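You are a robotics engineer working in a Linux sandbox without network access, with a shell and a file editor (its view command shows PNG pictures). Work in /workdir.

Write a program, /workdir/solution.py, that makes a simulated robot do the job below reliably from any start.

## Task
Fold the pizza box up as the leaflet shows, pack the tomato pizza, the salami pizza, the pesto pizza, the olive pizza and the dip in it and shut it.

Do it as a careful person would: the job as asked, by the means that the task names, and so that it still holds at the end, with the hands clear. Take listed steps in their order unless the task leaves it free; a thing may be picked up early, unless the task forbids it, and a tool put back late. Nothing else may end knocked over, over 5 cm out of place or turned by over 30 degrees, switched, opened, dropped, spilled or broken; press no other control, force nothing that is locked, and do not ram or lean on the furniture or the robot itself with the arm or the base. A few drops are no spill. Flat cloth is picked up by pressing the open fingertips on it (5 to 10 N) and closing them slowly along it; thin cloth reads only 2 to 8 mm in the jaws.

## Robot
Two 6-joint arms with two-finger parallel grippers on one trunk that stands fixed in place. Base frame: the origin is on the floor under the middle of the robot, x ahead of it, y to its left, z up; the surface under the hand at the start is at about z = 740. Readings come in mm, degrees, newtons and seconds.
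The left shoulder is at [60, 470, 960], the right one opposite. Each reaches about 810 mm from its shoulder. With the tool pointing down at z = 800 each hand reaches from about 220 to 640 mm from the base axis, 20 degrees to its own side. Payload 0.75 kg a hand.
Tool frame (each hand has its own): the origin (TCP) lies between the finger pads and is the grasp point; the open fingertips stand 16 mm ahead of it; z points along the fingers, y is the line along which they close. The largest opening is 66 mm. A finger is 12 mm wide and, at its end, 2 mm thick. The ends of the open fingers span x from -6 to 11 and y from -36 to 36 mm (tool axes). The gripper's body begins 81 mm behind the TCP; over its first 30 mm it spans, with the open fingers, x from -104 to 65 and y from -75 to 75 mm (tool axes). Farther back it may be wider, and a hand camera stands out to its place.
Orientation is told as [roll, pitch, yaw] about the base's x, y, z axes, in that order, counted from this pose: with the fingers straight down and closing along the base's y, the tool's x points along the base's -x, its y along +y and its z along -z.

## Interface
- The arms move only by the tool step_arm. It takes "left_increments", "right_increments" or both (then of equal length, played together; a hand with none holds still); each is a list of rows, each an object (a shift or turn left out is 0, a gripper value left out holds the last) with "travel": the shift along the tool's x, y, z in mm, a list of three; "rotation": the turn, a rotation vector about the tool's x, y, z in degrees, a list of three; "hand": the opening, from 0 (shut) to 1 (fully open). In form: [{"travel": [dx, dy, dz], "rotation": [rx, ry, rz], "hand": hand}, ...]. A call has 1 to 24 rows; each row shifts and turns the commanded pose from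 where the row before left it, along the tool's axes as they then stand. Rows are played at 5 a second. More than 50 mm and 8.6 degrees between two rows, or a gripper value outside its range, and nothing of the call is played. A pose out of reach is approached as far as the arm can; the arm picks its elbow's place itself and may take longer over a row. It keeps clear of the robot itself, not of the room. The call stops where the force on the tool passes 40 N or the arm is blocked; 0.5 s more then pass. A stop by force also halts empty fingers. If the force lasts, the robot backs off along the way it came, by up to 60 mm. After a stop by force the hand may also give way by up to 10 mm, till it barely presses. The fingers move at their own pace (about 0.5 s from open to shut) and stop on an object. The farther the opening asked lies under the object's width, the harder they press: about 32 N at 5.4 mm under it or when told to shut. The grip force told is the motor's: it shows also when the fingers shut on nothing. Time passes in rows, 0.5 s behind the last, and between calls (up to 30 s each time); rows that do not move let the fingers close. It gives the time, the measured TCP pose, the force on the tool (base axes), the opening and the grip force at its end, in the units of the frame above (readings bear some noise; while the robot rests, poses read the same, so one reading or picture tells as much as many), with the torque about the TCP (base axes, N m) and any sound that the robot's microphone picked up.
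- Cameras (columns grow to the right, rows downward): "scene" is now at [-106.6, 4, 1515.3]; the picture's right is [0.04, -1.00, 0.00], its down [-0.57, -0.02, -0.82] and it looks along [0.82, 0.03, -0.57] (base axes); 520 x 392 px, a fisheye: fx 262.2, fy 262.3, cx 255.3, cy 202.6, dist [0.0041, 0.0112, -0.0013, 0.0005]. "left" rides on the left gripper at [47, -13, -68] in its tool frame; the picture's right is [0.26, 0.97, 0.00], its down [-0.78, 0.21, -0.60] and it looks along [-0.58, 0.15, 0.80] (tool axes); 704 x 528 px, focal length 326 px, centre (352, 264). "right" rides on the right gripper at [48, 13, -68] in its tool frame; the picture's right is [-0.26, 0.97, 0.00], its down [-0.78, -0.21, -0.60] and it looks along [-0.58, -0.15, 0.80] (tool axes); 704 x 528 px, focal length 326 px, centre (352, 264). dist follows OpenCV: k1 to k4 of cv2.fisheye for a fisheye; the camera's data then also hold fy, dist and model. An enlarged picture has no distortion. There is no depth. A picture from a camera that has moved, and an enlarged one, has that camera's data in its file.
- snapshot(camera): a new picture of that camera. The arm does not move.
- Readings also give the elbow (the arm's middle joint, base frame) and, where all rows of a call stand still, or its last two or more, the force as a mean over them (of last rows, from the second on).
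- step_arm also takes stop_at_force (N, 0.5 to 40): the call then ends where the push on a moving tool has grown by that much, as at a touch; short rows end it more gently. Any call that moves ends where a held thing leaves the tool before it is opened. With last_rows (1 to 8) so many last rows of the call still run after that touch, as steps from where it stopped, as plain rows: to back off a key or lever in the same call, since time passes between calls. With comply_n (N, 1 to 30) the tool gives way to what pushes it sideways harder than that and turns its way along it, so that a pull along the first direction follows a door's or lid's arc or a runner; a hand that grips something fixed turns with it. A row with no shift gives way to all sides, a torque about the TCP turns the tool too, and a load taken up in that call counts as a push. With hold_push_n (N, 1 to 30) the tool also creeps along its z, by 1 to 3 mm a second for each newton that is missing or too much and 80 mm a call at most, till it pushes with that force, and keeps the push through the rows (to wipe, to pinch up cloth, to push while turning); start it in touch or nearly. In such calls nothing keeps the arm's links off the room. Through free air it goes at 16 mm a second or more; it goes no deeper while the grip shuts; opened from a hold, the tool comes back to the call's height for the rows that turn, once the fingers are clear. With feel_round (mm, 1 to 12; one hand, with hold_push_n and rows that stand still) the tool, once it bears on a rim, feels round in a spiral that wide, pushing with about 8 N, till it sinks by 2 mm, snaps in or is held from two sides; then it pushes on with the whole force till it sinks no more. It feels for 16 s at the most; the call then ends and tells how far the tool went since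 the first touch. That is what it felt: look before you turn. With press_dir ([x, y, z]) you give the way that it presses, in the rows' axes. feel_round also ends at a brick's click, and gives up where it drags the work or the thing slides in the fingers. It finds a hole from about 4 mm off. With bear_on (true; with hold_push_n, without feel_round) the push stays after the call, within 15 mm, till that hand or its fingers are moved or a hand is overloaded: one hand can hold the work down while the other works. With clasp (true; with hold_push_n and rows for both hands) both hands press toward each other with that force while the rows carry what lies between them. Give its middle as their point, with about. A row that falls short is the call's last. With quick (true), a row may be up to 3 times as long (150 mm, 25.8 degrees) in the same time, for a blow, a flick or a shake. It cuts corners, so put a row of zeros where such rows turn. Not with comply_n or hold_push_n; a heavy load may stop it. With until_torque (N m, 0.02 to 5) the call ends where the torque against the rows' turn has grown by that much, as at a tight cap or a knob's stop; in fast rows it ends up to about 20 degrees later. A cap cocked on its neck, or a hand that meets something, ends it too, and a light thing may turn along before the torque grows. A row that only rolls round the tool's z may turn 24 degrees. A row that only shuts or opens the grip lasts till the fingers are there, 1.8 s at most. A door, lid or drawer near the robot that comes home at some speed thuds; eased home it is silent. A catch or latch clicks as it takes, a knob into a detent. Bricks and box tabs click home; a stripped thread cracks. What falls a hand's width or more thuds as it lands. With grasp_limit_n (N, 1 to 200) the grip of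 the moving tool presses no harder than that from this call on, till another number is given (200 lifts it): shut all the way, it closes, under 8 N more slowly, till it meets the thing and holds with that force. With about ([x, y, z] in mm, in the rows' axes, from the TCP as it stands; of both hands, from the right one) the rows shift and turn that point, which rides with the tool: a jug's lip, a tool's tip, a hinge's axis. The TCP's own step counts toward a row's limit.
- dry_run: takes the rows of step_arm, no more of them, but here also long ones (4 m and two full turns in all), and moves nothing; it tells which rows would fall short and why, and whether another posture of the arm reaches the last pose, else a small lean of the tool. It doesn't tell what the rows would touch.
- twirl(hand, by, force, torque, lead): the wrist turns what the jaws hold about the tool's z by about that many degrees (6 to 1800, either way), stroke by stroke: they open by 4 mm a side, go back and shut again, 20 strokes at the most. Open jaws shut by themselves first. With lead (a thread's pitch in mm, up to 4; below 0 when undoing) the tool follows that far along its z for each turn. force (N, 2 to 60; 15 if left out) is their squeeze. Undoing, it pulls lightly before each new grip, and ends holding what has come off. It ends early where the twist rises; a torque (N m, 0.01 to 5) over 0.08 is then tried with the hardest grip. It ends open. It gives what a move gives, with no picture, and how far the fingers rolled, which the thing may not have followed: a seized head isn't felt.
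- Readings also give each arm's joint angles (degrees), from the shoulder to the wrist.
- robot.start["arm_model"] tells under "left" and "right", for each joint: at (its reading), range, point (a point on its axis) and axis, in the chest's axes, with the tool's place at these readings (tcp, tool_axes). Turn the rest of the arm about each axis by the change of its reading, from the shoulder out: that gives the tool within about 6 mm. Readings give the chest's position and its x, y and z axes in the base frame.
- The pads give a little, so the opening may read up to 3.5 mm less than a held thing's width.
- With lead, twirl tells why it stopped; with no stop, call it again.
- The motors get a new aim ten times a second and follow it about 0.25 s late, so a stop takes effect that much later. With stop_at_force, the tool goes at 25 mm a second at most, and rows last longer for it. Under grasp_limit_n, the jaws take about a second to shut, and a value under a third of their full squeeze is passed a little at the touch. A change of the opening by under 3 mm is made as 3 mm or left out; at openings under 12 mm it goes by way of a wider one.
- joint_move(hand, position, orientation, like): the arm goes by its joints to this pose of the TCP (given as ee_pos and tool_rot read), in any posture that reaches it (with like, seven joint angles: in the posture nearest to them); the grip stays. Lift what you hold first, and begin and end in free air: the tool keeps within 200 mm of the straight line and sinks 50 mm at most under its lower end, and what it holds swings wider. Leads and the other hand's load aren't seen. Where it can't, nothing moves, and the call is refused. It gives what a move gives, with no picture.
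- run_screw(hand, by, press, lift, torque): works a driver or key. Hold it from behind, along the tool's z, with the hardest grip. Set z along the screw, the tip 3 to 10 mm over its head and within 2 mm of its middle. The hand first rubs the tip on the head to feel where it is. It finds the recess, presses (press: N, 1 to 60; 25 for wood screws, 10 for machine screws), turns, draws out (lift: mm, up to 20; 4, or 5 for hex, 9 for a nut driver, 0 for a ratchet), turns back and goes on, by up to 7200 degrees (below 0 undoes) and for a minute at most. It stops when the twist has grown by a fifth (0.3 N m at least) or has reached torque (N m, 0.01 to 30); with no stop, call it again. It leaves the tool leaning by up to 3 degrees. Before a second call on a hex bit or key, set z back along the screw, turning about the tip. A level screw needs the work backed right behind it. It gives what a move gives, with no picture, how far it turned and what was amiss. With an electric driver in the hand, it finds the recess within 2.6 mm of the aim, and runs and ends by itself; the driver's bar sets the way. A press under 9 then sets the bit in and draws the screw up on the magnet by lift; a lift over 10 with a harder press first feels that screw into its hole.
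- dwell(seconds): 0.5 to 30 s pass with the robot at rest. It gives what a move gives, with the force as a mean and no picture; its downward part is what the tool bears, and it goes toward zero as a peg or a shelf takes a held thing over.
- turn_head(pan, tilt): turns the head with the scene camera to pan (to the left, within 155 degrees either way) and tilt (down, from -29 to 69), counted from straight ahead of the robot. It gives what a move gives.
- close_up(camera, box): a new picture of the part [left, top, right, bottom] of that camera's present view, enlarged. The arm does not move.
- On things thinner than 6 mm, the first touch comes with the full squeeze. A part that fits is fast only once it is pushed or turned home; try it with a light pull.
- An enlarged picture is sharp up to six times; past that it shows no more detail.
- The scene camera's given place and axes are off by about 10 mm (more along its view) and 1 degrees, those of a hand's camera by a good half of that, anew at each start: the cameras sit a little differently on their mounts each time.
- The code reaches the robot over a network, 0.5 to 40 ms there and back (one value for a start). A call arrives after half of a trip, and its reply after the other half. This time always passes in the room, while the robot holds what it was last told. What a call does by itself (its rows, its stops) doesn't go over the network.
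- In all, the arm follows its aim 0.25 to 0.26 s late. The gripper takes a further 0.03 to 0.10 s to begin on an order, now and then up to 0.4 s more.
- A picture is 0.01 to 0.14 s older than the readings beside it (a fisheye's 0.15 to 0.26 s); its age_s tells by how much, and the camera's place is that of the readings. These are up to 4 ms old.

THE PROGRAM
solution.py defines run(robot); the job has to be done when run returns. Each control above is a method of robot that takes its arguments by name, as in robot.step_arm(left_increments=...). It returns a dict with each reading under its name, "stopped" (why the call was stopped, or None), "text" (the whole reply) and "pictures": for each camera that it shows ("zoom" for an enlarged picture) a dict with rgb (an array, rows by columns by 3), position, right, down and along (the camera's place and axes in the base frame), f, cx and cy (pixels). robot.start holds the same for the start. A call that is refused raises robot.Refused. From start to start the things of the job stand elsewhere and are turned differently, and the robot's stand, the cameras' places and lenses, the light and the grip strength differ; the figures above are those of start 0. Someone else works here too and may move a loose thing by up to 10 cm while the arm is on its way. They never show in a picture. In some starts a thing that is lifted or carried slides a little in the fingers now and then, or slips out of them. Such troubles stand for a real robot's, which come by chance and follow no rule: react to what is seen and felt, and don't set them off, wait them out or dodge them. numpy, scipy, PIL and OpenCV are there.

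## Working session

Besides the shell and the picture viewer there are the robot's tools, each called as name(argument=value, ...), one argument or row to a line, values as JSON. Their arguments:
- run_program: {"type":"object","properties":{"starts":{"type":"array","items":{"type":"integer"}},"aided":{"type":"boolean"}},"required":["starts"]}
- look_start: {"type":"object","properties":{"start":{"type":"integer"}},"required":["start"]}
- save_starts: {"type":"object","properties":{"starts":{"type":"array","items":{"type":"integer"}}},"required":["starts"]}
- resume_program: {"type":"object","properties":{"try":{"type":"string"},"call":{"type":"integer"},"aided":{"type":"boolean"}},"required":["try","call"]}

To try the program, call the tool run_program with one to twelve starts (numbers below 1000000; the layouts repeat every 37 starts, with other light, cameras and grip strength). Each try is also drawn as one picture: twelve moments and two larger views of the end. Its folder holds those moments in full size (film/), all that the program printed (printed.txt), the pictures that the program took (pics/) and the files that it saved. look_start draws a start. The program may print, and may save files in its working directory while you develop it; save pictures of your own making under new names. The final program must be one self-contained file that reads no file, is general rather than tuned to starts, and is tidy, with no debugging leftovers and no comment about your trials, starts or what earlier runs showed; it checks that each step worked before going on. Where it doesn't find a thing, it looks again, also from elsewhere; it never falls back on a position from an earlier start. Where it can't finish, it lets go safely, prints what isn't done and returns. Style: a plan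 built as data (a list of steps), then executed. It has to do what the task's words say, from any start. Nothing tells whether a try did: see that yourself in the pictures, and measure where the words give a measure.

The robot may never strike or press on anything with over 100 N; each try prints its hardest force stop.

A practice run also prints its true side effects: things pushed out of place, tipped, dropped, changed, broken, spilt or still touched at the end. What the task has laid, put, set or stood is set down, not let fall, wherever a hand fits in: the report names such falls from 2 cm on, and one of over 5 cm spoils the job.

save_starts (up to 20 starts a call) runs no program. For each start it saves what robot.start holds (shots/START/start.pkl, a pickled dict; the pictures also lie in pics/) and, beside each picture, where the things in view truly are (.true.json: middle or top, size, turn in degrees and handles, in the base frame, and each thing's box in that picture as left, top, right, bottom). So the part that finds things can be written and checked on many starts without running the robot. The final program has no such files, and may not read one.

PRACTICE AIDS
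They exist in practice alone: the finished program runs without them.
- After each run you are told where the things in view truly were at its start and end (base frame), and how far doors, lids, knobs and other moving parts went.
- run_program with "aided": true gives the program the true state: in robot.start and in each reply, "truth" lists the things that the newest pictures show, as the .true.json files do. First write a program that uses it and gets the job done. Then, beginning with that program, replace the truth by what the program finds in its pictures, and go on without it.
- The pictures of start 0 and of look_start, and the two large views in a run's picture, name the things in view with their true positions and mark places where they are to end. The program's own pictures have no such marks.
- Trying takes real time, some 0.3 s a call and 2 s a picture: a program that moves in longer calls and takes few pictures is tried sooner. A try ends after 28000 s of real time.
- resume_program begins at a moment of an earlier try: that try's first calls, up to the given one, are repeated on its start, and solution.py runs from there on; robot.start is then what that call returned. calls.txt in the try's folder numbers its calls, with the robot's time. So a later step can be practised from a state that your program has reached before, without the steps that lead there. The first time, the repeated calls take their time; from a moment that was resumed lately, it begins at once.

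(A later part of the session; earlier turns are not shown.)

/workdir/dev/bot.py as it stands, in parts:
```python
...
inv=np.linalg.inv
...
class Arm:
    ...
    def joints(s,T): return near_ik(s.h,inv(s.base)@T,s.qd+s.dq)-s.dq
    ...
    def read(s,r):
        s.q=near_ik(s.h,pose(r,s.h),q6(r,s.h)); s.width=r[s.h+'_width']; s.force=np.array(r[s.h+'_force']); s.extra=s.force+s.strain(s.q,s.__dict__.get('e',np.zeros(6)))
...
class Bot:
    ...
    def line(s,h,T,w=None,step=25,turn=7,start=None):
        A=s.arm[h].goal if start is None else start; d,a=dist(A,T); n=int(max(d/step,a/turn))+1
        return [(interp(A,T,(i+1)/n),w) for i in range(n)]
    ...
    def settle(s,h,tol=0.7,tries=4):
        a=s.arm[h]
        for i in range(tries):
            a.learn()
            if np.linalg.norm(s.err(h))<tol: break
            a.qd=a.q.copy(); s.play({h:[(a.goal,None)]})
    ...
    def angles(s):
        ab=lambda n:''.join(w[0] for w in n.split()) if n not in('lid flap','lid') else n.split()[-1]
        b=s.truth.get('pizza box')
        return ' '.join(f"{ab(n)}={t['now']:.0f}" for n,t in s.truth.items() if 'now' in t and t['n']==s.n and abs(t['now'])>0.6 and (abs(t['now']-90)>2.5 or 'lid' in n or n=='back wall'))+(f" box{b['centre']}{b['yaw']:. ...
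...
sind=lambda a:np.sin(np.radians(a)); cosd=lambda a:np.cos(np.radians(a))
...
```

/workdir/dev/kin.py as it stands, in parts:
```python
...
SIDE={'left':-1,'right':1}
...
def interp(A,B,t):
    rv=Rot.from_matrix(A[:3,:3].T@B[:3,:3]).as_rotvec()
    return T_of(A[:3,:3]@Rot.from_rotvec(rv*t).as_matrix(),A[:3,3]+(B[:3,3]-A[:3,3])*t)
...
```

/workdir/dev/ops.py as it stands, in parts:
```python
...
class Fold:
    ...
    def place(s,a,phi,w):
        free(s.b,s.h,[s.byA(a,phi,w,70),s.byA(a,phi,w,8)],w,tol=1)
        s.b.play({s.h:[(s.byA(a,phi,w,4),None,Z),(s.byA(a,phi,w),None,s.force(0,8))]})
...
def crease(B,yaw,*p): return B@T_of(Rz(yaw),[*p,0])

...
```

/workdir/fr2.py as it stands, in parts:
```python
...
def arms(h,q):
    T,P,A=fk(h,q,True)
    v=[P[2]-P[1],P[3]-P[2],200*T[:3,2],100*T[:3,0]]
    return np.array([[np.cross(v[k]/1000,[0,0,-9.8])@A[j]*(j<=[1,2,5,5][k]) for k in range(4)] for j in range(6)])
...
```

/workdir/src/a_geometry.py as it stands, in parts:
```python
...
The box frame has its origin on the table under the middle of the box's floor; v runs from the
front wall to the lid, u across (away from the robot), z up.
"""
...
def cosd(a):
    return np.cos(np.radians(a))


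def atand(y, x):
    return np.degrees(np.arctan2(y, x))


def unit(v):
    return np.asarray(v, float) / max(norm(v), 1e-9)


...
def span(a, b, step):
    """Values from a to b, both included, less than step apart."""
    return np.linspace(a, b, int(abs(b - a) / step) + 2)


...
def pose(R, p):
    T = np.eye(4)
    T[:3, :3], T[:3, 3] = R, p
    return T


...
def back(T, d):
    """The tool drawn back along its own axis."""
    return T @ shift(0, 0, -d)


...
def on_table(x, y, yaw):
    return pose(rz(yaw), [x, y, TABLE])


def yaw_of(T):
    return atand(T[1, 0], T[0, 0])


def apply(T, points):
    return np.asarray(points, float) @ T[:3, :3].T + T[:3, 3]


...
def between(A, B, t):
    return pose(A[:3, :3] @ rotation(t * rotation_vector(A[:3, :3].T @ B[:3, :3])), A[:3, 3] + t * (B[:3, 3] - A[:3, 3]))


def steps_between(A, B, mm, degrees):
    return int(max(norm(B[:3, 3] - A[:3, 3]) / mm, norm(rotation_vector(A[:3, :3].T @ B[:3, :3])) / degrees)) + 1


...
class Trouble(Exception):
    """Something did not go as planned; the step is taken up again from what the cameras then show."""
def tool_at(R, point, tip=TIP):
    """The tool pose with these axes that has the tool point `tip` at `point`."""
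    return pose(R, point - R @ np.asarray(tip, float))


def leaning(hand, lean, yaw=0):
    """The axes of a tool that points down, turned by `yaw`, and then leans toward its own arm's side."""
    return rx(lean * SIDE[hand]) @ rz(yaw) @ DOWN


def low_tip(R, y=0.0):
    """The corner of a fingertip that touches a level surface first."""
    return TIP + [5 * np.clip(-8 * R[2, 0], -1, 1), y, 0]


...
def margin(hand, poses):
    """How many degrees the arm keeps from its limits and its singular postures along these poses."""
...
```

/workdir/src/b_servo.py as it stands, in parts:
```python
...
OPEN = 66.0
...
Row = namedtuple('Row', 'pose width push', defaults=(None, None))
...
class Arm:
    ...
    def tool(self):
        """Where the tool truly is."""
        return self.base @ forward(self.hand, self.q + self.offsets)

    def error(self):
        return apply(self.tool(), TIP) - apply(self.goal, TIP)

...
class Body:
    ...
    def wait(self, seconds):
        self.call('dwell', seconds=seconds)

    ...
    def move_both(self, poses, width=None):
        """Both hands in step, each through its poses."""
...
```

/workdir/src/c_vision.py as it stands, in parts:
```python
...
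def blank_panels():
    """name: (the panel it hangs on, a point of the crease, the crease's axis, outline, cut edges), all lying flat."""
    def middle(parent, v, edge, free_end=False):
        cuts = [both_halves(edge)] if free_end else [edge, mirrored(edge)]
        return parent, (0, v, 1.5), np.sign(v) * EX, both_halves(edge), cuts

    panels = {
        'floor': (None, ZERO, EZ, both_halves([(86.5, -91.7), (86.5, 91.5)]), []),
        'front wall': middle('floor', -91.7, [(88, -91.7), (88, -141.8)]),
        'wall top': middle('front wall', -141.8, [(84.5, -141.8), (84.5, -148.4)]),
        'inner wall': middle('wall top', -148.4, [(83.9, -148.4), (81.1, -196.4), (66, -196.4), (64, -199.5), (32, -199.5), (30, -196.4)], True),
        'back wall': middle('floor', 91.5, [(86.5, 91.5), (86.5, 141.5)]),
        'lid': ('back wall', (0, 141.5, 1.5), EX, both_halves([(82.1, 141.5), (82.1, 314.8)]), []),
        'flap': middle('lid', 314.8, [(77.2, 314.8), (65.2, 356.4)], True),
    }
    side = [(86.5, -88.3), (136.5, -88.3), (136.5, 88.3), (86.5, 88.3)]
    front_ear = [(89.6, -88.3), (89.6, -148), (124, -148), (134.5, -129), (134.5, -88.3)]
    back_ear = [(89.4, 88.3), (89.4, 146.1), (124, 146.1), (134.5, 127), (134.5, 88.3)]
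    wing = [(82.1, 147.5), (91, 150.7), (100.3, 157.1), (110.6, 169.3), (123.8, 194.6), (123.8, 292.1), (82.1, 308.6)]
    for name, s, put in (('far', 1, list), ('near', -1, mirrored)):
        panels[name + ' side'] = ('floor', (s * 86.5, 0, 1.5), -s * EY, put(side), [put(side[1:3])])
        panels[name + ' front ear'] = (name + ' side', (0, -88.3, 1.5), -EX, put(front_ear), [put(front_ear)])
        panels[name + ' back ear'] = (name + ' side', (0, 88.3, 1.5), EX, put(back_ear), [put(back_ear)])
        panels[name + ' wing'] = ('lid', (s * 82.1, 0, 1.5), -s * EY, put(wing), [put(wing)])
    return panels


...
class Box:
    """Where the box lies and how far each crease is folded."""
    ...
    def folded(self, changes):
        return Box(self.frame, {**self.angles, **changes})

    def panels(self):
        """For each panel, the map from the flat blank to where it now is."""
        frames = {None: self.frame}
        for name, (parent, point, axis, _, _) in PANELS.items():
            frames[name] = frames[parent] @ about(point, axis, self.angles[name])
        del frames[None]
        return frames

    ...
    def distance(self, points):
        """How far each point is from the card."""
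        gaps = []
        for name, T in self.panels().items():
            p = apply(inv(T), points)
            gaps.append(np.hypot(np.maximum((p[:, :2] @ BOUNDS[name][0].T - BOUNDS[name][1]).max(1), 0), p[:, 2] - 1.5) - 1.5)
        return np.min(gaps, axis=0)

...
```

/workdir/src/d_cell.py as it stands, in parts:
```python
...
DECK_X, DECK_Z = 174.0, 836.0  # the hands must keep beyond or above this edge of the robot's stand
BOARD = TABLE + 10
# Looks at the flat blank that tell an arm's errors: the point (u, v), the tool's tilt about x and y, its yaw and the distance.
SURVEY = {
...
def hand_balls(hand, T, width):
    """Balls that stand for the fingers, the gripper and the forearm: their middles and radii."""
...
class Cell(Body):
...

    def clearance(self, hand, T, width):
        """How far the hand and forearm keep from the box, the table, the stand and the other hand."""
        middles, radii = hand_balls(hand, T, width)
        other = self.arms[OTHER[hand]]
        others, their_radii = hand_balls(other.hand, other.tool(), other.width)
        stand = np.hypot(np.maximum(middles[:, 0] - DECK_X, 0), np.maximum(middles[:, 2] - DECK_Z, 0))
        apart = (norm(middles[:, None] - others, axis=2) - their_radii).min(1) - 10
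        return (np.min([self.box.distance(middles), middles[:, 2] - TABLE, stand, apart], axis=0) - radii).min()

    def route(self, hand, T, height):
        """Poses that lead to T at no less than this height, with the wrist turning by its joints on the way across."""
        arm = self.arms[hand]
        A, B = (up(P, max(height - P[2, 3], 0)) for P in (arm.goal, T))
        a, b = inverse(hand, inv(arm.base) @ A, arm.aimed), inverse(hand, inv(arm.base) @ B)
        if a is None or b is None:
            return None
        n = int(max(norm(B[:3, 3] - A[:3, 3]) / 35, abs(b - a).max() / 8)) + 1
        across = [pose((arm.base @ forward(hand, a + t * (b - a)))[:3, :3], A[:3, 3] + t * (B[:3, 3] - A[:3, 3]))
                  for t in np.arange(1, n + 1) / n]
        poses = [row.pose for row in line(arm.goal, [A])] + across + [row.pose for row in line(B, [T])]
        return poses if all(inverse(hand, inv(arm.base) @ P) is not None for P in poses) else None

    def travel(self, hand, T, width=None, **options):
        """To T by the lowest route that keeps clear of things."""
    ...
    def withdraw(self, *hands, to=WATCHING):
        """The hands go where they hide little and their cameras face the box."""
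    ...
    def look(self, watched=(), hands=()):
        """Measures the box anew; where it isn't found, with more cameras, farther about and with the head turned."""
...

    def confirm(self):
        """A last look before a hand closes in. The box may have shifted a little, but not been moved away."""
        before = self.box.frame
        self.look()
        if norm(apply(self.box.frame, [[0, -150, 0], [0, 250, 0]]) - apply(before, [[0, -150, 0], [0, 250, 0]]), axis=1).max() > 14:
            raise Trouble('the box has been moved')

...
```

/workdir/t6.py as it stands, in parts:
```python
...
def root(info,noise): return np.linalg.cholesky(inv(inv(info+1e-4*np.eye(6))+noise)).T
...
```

View /workdir/m.png

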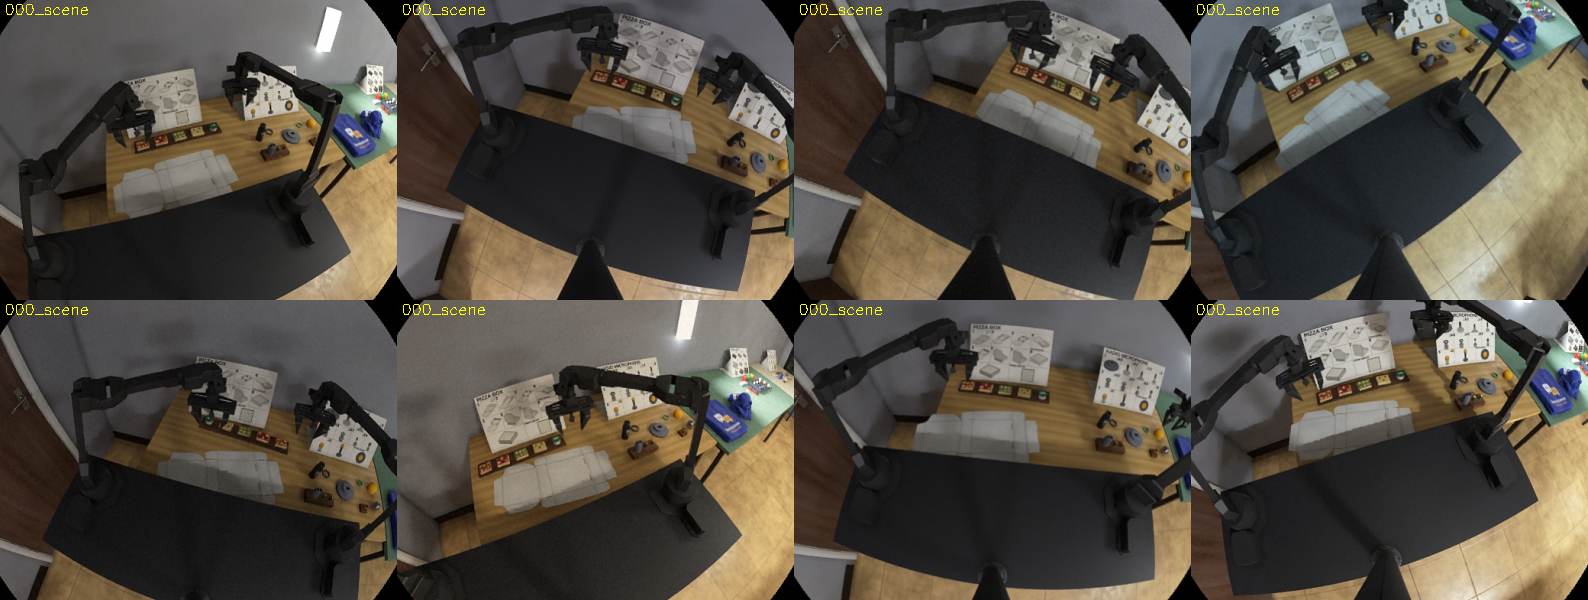

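```bash
cd /workdir; python3 - <<'EOF'
s=open('src/d_cell.py').read()
a=s.index("    def clearance(self"); b=s.index("    def route(self")
s=s[:a]+'''    def free_space(self, points):
        """How far each point is from the robot's stand, the board with its food and the things on the right of the table."""
        x, y, z = points.T
        block = lambda *sides: norm(np.maximum(sides, 0), axis=0) + np.minimum(np.max(sides, axis=0), 0)
        gaps = [block(x - DECK_X, z - DECK_Z), block(y - CLUTTER_Y, z - CLUTTER_Z)]
        if self.board:
            edge, slope, right_end, left_end = self.board
            before, beside = edge + slope * y - x, np.maximum(right_end - y, y - left_end)
            gaps += [block(before, beside, z - BOARD), block(before + 4, beside, z - BOARD - 28)]
        return np.min(gaps, axis=0)

    def clearance(self, hand, T, width):
        """How far the hand and forearm keep from the box, the table, the other hand and all else."""
        middles, radii = hand_balls(hand, T, width)
        other = self.arms[OTHER[hand]]
        others, their_radii = hand_balls(other.hand, other.tool(), other.width)
        apart = (norm(middles[:, None] - others, axis=2) - their_radii).min(1) - 10
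        return (np.min([self.box.distance(middles), middles[:, 2] - TABLE, self.free_space(middles), apart], axis=0) - radii).min()

    def ease(self, hand, poses, width):
        """How much is to spare in these poses, of the arm's range and of the space around the box."""
        balls = [hand_balls(hand, T, width) for T in poses]
        return min(margin(hand, poses) - 3, *((self.free_space(middles) - radii).min() for middles, radii in balls))

'''+s[b:]
s=s.replace('''BOARD = TABLE + 10
''','''CLUTTER_Y, CLUTTER_Z = -385.0, 845.0  # the like for other people's things on the right of the table
BOARD = TABLE + 10
''')
s=s.replace('''    def confirm(self):
        """A last look before a hand closes in. The box may have shifted a little, but not been moved away."""
        before = self.box.frame
        self.look()
''','''    def confirm(self, *hands):
        """A last look before a hand closes in. The box may have shifted a little, but not been moved away."""
        before = self.box.frame
        self.look(hands=hands)
''')
open('src/d_cell.py','w').write(s)
EOF
cat > src/e_folding.py <<'EOF'
from d_cell import *


# ---------------------------------------------------------------------------- holding and moving the box

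def touch_poses(cell, hand, spot, leans):
    """A map from a place of the box to the pose in which the shut fingers rest on that spot of its card."""
    def pose_at(R, frame):
        return tool_at(R, apply(frame, [*spot, 3]), low_tip(R))

    def merit(R):
        T = up(pose_at(R, cell.box.frame), 12)
        return min(cell.clearance(hand, T, 0), margin(hand, [T]) - 3, 8)

    return partial(pose_at, max((leaning(hand, lean, yaw) for yaw in (0, 90, -90) for lean in leans), key=merit))


def pin(cell, hand, spot, lean):
    """The shut fingers hold the box down."""
    at = touch_poses(cell, hand, spot, (lean, lean - 12, lean + 10))
    cell.travel(hand, up(at(cell.box.frame), 90), 0)
    cell.confirm()
    T = at(cell.box.frame)
    cell.move(hand, [up(T, 6)], within=1.5)
    cell.play({hand: [Row(up(T, 1)), Row(T, None, -14 * EZ)]})


def unpin(cell, hand):
    T = cell.arms[hand].tool()
    cell.move(hand, [up(T, 8), up(T, 80)])


def drag(cell, goal):
    """Both hands press on the card with their fingertips and slide it to the goal."""
    at = {}
    for hand, v in (('right', -35), ('left', 180)):
        u = np.clip(285 - apply(cell.box.frame, [0, v, 0])[0], 0, 30 if hand == 'right' else 70)
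        at[hand] = touch_poses(cell, hand, (u, v), (15, 3))
        cell.travel(hand, up(at[hand](cell.box.frame), 70), 0)
    cell.confirm()
    start = cell.box.frame
    cell.move_both({hand: [up(at[hand](start), 5)] for hand in at})
    for hand in at:
        cell.settle(hand, 1.5)
    cell.play({hand: [Row(up(at[hand](start), 1)), Row(at[hand](start), None, -7 * EZ)] for hand in at})
    ways = {hand: at[hand](goal)[:3, 3] - at[hand](start)[:3, 3] for hand in at}
    pushes = {hand: 3.5 * unit(way) - 7 * EZ for hand, way in ways.items()}
    shares = span(0, 1, 12 / (max(map(norm, ways.values())) + 1))[1:]
    cell.play({hand: [Row(at[hand](between(start, goal, t)), None, pushes[hand]) for t in shares] for hand in at})
    cell.box = Box(goal, cell.box.angles)
    cell.play({hand: [Row(at[hand](goal), None, pushes[hand] - 0.7 * cell.arms[hand].error() * [1, 1, 0])] * 2 for hand in at})
    cell.move_both({hand: [up(cell.arms[hand].tool(), dz) for dz in (6, 70)] for hand in at})


WALL_GRIP = tool_at(leaning('right', 0), [0, -88.4, 30])


def hold_wall(cell):
    """The right hand takes hold of the finished front wall."""
    cell.travel('right', up(cell.box.frame @ WALL_GRIP, 60), 34)
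    cell.confirm()
    T = cell.box.frame @ WALL_GRIP
    cell.move('right', [T], within=1.5)
    cell.play({'right': [Row(T, 0)]}, squeeze=18)
    if not 5 < cell.arms['right'].width < 14:
        raise Trouble('the front wall is not in the fingers')
    cell.play({'right': [Row(T, 0, -3 * EZ)]}, squeeze=18)


def release_wall(cell):
    T = cell.arms['right'].tool()
    cell.play({'right': [Row(T, 30, ZERO)] * 2 + line(T, [up(T, 60)])}, squeeze=200)


def slide_by_wall(cell, goal):
    hold_wall(cell)
    start = cell.box.frame
    shares = np.linspace(0, 1, steps_between(start, goal, 10, 2) + 1)[1:]
    cell.play({'right': [Row(between(start, goal, t) @ WALL_GRIP, 0, -EZ) for t in shares]}, squeeze=18, carrying=True)
    cell.box = Box(goal, cell.box.angles)
    release_wall(cell)


# Where the box should lie for a step: the x, y and yaw liked best, how far from that y will do, and the poses needed there.
Place = namedtuple('Place', 'x y yaw leeway needs')


def put_in_place(cell, place):
    """Slides the box until the hands have room for the step."""
    for _ in range(3):
        edges, needs, here = cell.box.edges(), place.needs(cell), cell.box.frame

        def room(frame):
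            move = frame @ inv(here)
            card = apply(move, edges[edges[:, 2] < TABLE + 45])
            return min(cell.free_space(card[card[:, 0] > 400]).min(initial=99) - 2,
                       *(cell.ease(hand, [move @ T for T in poses], width) for hand, poses, width in needs))

        near = abs(here[1, 3] - place.y) < place.leeway and abs(yaw_of(here) - place.yaw) < 12
        if near and room(here) >= 0:
            return
        offsets = sorted(product(range(-72, 31, 6), (0, -20, 20), (0, 3, -3, 6, -6, 9)), key=lambda d: norm(np.multiply(d, [1, 0.7, 2])))
        best, goal = -np.inf, None
        for dx, dy, turn in offsets:
            frame = on_table(place.x + dx, place.y + dy, place.yaw + turn)
            spare = room(frame)
            if spare > best + 0.5:
                best, goal = spare, frame
            if best > 7:
                break
        if near and room(here) > best - 3:
            return
        (slide_by_wall if locked(cell) else drag)(cell, goal)
        cell.withdraw(*SIDE)
        cell.look(hands=SIDE)


# ---------------------------------------------------------------------------- folding card that lies on the table

def rest_after(top):
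    """The angle that a crease keeps after it has been folded this far."""
    return 0.65 * (top - 12)


def overbend(cell, name, first, goal, most=178):
    """How far to fold a crease: `first`, and on a later go as much farther as the last one fell short."""
    top = cell.notes[name] + (goal - cell.box.angles[name]) / 0.65 if name in cell.notes else first
    return float(np.clip(top, first, most))


# A crease as one hand works it: the creases that add up to its angle, its place (u, v) and outward direction on the box,
# the panel's length, which way the tool's y points along that direction, and the length of a narrow strip at its root.
Hinge = namedtuple('Hinge', 'creases hand u v heading length sense strip')
FAR_SIDE = Hinge(('far side',), 'right', 86.5, -30, 0, 50, -1, 0)
NEAR_SIDE = Hinge(('near side',), 'right', -86.5, -70, 180, 50, 1, 0)
INNER_WALL = Hinge(('wall top', 'inner wall'), 'right', 0, -141.8, -90, 54.6, -1, 6.6)
FRONT_WALL = Hinge(('front wall',), 'right', 0, -91.7, -90, 0, -1, 0)
FLAP = Hinge(('flap',), 'left', 0, 314.8, 90, 41.5, 1, 0)


def angle_of(hinge, cell):
    return sum(cell.box.angles[name] for name in hinge.creases)


class Fold:
    """One hand astride a crease. One fingertip pins the card behind it, the other lifts the panel as the hand rolls over.

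    Its frame lies on the table under the crease, with x pointing out along the flat panel.
    """

    def __init__(self, cell, hinge):
        self.cell, self.hinge, self.hand, self.arm = cell, hinge, hinge.hand, cell.arms[hinge.hand]
        self.angle, self.sunk = angle_of(hinge, cell), 0.0

    def frame(self):
        return self.cell.box.frame @ pose(rz(self.hinge.heading), [self.hinge.u, self.hinge.v, 0])

    def axes(self, roll):
        return ry(-roll) @ axes(-EZ, self.hinge.sense * EX)

    def by_lifter(self, roll, width, x, z):
        """The pose with the lifting fingertip x beyond the flat panel's edge and z over the table."""
        R = self.axes(roll)
        return self.frame() @ tool_at(R, [self.hinge.length + x, 0, z], low_tip(R, self.hinge.sense * width / 2))

    def by_pin(self, behind, roll, width, z=3.5):
        """The pose with the pinning fingertip this far behind the crease."""
        R = self.axes(roll)
        z += 1.5 * max(sind(roll), 0) + self.sunk
        return self.frame() @ tool_at(R, [-behind, 0, z], low_tip(R, -self.hinge.sense * width / 2))

    def push(self, inward, down):
        return self.frame()[:3, :3] @ [-inward, 0, -down]

    def play(self, rows, squeeze=None):
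        self.cell.play({self.hand: rows}, squeeze)

    def outer_face(self, behind, angle, share=1.0):
        """A point of the panel's outer face, seen from the pinning fingertip."""
        strip = self.hinge.strip
        return [behind, -1.5] + strip * ray(angle / 2) + (share * self.hinge.length - strip) * ray(angle) + 1.5 * ray(angle - 90)

    def opening(self, behind, angle, roll):
        """The opening that holds the panel at this angle."""
        edge, normal = self.outer_face(behind, angle), ray(angle - 90)
        width = edge @ ray(roll) - 0.087 * (edge @ ray(roll + 90))
        if angle > roll + 60:
            width = max(width, edge @ normal / (ray(roll) @ normal))
        return min(width, OPEN)

    def feel_card(self, behind, roll):
        """The card's height is where the pinning fingertip has come to rest."""
        tip = TIP - [0, self.hinge.sense * self.arm.width / 2, 0]
        dz = apply(self.arm.tool(), tip)[2] - apply(self.by_pin(behind, roll, self.arm.width), tip)[2]
        self.sunk += dz
        self.arm.aimed = self.arm.joints(up(self.arm.goal, dz))

    def bear_down(self, behind, roll):
        self.feel_card(behind, roll)
        self.play([Row(self.by_pin(behind, roll, self.arm.width), None, self.push(1, 20))])
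        self.feel_card(behind, roll)

    def come_down(self, behind, roll, width):
        self.cell.travel(self.hand, self.by_pin(behind, roll, width, 70), width)
        self.cell.confirm(self.hand)
        self.cell.move(self.hand, [self.by_pin(behind, roll, width, 8)], within=1)
        self.play([Row(self.by_pin(behind, roll, width, 4)), Row(self.by_pin(behind, roll, width), None, self.push(0, 8))])

    def let_go(self, behind, roll, width):
        path = [(roll, w) for w in span(width, OPEN, 8)[1:]] + [(r, OPEN) for r in span(roll, 20, 7)[1:]]
        self.play([Row(self.by_pin(behind, r, w), w, self.push(0, 4)) for r, w in path], squeeze=200)
        self.cell.move(self.hand, [up(self.arm.tool(), 6), back(self.arm.tool(), 70)])

    def roll_edge(self, behind, rolls, per_call, least):
        """With the panel's cut edge pressed against the lifting finger, the hand rolls about the pinning fingertip."""
        for i in range(0, len(rolls), per_call):
            part = rolls[i:i + per_call]
            self.play([Row(self.by_pin(behind, r, self.arm.width), self.arm.width - 7, self.push(2, 20)) for r in part], squeeze=11)
            self.feel_card(behind, part[-1])
            if self.arm.width < least or (self.arm.squeeze < 2 and i > per_call):
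                break
        else:
            self.cell.wait(4)
        self.let_go(behind, part[-1], self.arm.width)

    def pry(self):
        """Gets a panel off the table: a fingertip is set on the table beside its edge and bites on it."""
        length = self.hinge.length
        shut = min(length + 13, 62 if length > 52 else 59)
        wide = min(shut + 7, OPEN)
        tilt, bite = -atand(5, wide), -atand(3, shut)
        self.cell.travel(self.hand, self.by_lifter(tilt, wide, 3, 45), wide)
        self.cell.confirm(self.hand)
        self.cell.move(self.hand, [self.by_lifter(tilt, wide, 3, 5)], mm=12, within=1)
        rows = [Row(self.by_lifter(tilt, wide, x, z), None, self.push(0, f)) for x, z, f in ((3, 2, 0), (3, 0.5, 1), (1, 0.5, 2), (-1.5, 0.5, 2))]
        rows += [Row(self.by_lifter(tilt, w, -1.5, 0.5), w, self.push(1, 3)) for w in span(wide, shut, 3)[1:]]
        self.play(rows + [Row(self.by_lifter(bite, shut, -1.5, 0.5), None, self.push(1, f)) for f in (4, 8)], squeeze=11)
        T = inv(self.frame()) @ self.arm.tool()
        behind = -apply(T, low_tip(T, -self.hinge.sense * self.arm.width / 2))[0]
        self.bear_down(behind, bite)
        self.roll_edge(behind, [bite, -1, *range(2, 40, 3)], 2, length - 6)

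    def lift_edge(self):
        """Takes a panel that already stands off the table farther up by its edge."""
        width = self.opening(8, self.angle, 0)
        self.come_down(8, 0, min(width + 8, OPEN))
        self.bear_down(8, 0)
        self.play([Row(self.by_pin(8, 0, w), w, self.push(1, 20)) for w in span(self.arm.width, width + 1, 4)[1:]], squeeze=11)
        self.feel_card(8, 0)
        self.roll_edge(8, list(span(0, 48, 4)), 3, 0.6 * self.hinge.length)

    def stroke(self, behind, roll_at, top, hold):
        """The lifting finger pushes the panel's face over to `top`, while the hand rolls as `roll_at` tells."""
        path = [(roll_at(a), self.opening(behind, a, roll_at(a))) for a in span(self.angle - 3, top, 6)]
        roll, width = path[0]
        self.come_down(behind, roll, min(width + 8, OPEN))
        self.feel_card(behind, roll)
        path = [(roll, w) for w in span(min(width + 8, OPEN), width, 8)[1:]] + path
        jaws = [None] + [w for _, w in path]
        rows = [(r, w, jaw) for (r, w), jaw in zip(path + path[-1:], jaws)]
        for i in range(0, len(rows), 4):
            self.play([Row(self.by_pin(behind, r, w), jaw, self.push(0, 15)) for r, w, jaw in rows[i:i + 4]], squeeze=200)
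            self.feel_card(behind, rows[i:i + 4][-1][0])
        self.cell.wait(hold)
        self.let_go(behind, *path[-1])

    def sweep(self):
        """A stroke that keeps the fingertip at the panel's edge, for a panel that still leans far out."""
        height = max(self.outer_face(9, self.angle - 3)[1], 0)

        def roll_at(angle):
            edge = self.outer_face(9, angle)
            return min(atand(edge[1], edge[0]) - np.degrees(np.arcsin(min(height / norm(edge), 0.9))), 50)

        self.stroke(9, roll_at, self.angle + 76, 4)

    def pressing_point(self):
        return min(36, 60 - self.outer_face(0, max(self.angle, 55))[0])

    def press(self, top):
        """A stroke that lays the standing panel far over the floor."""
        behind = self.pressing_point()

        def roll_at(angle):
            point = self.outer_face(behind, angle, 0.68)
            return min(atand(point[1], point[0]), 0.9 * (angle - self.angle + 3), 49)

        self.stroke(behind, roll_at, top, 7)


def lift_panel(hinge, cell):
    """One go at raising a panel from the table, in the way that suits its angle."""
    fold = Fold(cell, hinge)
    (fold.pry if fold.angle < 8 else fold.lift_edge if fold.angle < 32 else fold.sweep)()


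def lifting_needs(hinge, cell):
    fold = Fold(cell, hinge)
    lowest = fold.by_lifter(-4.5, OPEN, 3, 0.5) if fold.angle < 8 else fold.by_pin(8, 0, OPEN)
    return [(hinge.hand, [lowest, fold.by_pin(9, 20, OPEN)], OPEN), (hinge.hand, [fold.by_pin(9, 48, 45)], 45)]


def square_side(hinge, cell):
    name = hinge.creases[0]
    top = overbend(cell, name, 164, 90)
    Fold(cell, hinge).press(top)
    cell.notes[name] = top


def squaring_needs(hinge, cell):
    fold = Fold(cell, hinge)
    behind = fold.pressing_point()
    return [(hinge.hand, [fold.by_pin(behind, 0, OPEN), fold.by_pin(behind, 20, OPEN)], OPEN), (hinge.hand, [fold.by_pin(behind, 49, 20)], 20)]


# ---------------------------------------------------------------------------- folding card that stands free

def bend(cell, hand, at, name, top, squeeze):
    """Takes a panel by its faces, turns it to `top` and goes back with it. at(angle) is the tool's pose for an angle."""
    now, rest = cell.box.angles[name], max(rest_after(top), cell.box.angles[name])
    cell.travel(hand, back(at(now), 50), 24)
    cell.confirm()
    cell.move(hand, [at(now)], within=1.5)
    cell.play({hand: [Row(at(now), 0)]}, squeeze)
    if not 1 < cell.arms[hand].width < 9:
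        raise Trouble(f'the {name} is not in the fingers')
    cell.play({hand: [Row(at(a)) for a in span(now, top, 7)[1:]]})
    cell.wait(6)
    cell.play({hand: [Row(at(a)) for a in span(top, rest, 7)[1:]] + [Row(at(rest), 18)] * 3}, squeeze=200)
    cell.move(hand, [back(at(rest), 50)])
    cell.box = cell.box.folded({name: rest})


def easiest(cell, hand, options, angles):
    """Of several maps from an angle to the tool's pose, the one that leaves the most to spare."""
    return max(options, key=lambda at: min(cell.ease(hand, [back(at(angles[0]), 50), *map(at, angles)], 24), 12))


def ear_poses(cell, side, end):
    """The hand for an ear, and its poses as it holds the ear from above."""
    hand, name = 'right' if end == 'front' else 'left', f'{side} {end} ear'
    su, sv = 1 if side == 'far' else -1, -1 if end == 'front' else 1
    now, wall = cell.box.angles[name], cell.box.angles[side + ' side']

    def at(grip, angle):
        return cell.box.folded({name: angle, side + ' side': np.interp(angle, [now, now + 30], [wall, min(wall, 89)])}).panels()[name] @ grip

    grips = [tool_at(axes(-su * EX, face * EZ), [su * 122.5, sv * 130.3, 1.5]) for face in (1, -1)]
    return hand, easiest(cell, hand, [partial(at, grip) for grip in grips], span(now, 155, 30))


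def ear_needs(side, end, cell):
    hand, at = ear_poses(cell, side, end)
    return [(hand, [at(a) for a in span(cell.box.angles[f'{side} {end} ear'], 155, 45)], 10)]


def fold_ear(side, end, cell):
    name = f'{side} {end} ear'
    hand, at = ear_poses(cell, side, end)
    top = overbend(cell, name, 152, 90.5, 165)
    pin(cell, OTHER[hand], *(((0, 60), 25) if end == 'front' else ((0, -30), 20)))
    bend(cell, hand, at, name, top, 20)
    cell.notes[name] = top
    unpin(cell, OTHER[hand])


# ---------------------------------------------------------------------------- the double front wall

def inner_wall_point(front, top, inner, r):
    """The inner wall's outer face, r from its crease, in the frame of the front wall's crease."""
    total = front + top + inner
    return [0, 1.5] + 50.1 * ray(front) + 6.6 * ray(front + top) + r * ray(total) + 1.5 * ray(total - 90)


def front_needs(cell):
    fold = Fold(cell, FRONT_WALL)
    return [('right', [fold.by_lifter(-48, OPEN, 118, 15), fold.by_lifter(-48, OPEN, 30, 70), fold.by_lifter(0, OPEN, 8, 36)], OPEN)]


def raise_front_wall(cell):
    """A fingertip goes under the lifted inner wall and carries it up, and the front wall with it."""
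    fold, inner = Fold(cell, FRONT_WALL), angle_of(INNER_WALL, cell) + 3
    at = partial(fold.by_lifter, -48, OPEN)
    pin(cell, 'left', (0, 50), 22)
    cell.travel('right', at(118, 70), OPEN)
    cell.move('right', [at(118, 15), at(112, 5)], mm=12, within=1.5)
    cell.move('right', [at(86, 4)], mm=8)
    points = [inner_wall_point(a, 0, inner, 22 + 6 * max(1 - a / 30, 0)) for a in span(0, 92, 6)]
    for i in range(0, len(points), 4):
        fold.play([Row(at(*p), None, fold.push(2, 0)) for p in points[i:i + 4]])
    cell.wait(3)
    cell.move('right', [at(30, 70), at(100, 40), at(125, 70)])
    cell.box = cell.box.folded({'front wall': 48})
    unpin(cell, 'left')


# Rolling the inner wall over the ears: the angles of the three creases, how far from its crease one fingertip bears on the
# inner wall, how far outside the front wall's crease the other fingertip is, and the push.
ROLL = [(70, 5, 22, 36, 72, 0), (90, 5, 22, 36, 25, 0), (90, 18, 32, 36, 12, 0), (91, 38, 48, 36, 8, 0), (85, 15, 22, 36, 16, 0),
        (85, 15, 22, 10, 18, 0), (90, 38, 38, 10, 14, 6), (90, 65, 38, 10, 14, 12), (90, 92, 38, 10, 14, 14), (90, 95, 38, 10, 14, 18),
        (90, 92, 50, 18, 8, 8), (90, 92, 58, 24, 3, 6), (90, 88, 76, 29, 2, 5), (90, 90, 92, 32, 1.5, 5)]


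def roll_inner_wall(cell):
    """Rolls the inner wall over and down into the box, and clamps both walls so that the tabs find their slots."""
    fold = Fold(cell, FRONT_WALL)

    def row(front, top, inner, r, outside, push):
        point = inner_wall_point(front, top, inner, r)
        tilt = float(np.clip(atand(point[1] - 36, max(outside - point[0], 1)), -2, 47))
        width = max((outside - point[0]) / cosd(tilt), 0)
        return Row(fold.by_lifter(-tilt, width, *(point + width * ray(-tilt))), width, fold.push(*-push * ray(front + top + inner + 90)))

    front, top, inner = (cell.box.angles[name] for name in ('front wall', 'wall top', 'inner wall'))
    keys = np.array([(front - 14, 5, 22, 36, 112, 0)] + ROLL, float)
    keys[:, 1:3] = np.maximum(keys[:, 1:3], [top, inner])
    keys[1, 0] = max(keys[1, 0], front)
    first = row(*keys[0])
    cell.travel('right', back(first.pose, 40), first.width)
    cell.move('right', [first.pose])
    for a, b in zip(keys, keys[1:]):
        n = int(max(abs(b - a)[:3].sum() / 7, abs(b - a)[3] / 5)) + 1
        fold.play([row(*key) for key in np.linspace(a, b, n + 1)[1:]], squeeze=15)
    clamp = lambda z: fold.by_lifter(0, 9.6, 1.5, z)
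    fold.play([Row(clamp(22), 0, fold.push(0, 5))] * 3, squeeze=20)
    fold.play([Row(clamp(22), 0, ZERO)] * 2, squeeze=8)
    for z in (18, 14, 10):
        fold.play([Row(clamp(z), 0, fold.push(0, 8))] * 2, squeeze=8)
    fold.play([Row(fold.by_lifter(0, 24, 8, 22), 24, ZERO)] * 3, squeeze=200)
    cell.move('right', [fold.by_lifter(0, 24, 8, 80)])


def press_tabs(cell):
    """Presses on the wall's top until both tabs have clicked home."""
    for u in (0, -48, 48):
        if cell.clicks < 2:
            T = cell.box.frame @ pose(leaning('right', 0, 90), [u, -86, 69.5])
            cell.move('right', [up(T, 22), up(T, 9)], 0, within=1)
            for push in (5, 10, 14, 17):
                cell.play({'right': [Row(T, 0, -push * EZ)] * 2})
            cell.move('right', [up(T, 30)])


def rolled_in(cell):
    return cell.box.angles['front wall'] > 84 and angle_of(INNER_WALL, cell) > 168


def locked(cell):
    return cell.clicks >= 2 and rolled_in(cell)


def lock_front_wall(cell):
    pin(cell, 'left', (0, 50), 22)
    if rolled_in(cell):
        cell.travel('right', cell.box.frame @ pose(leaning('right', 0, 90), [0, -86, 100]), 0)
    else:
        cell.clicks = 0
        roll_inner_wall(cell)
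    press_tabs(cell)
    cell.box = cell.box.folded({'front wall': 90, 'wall top': 90, 'inner wall': 90})
    unpin(cell, 'left')
EOF
grep -n "def at\b\|def at(" dev/bot.py
```

```text
131:def at(R,p,tip=(2.5,0,16.5)): return T_of(R,np.array(p,float)-R@np.array(tip,float))
```

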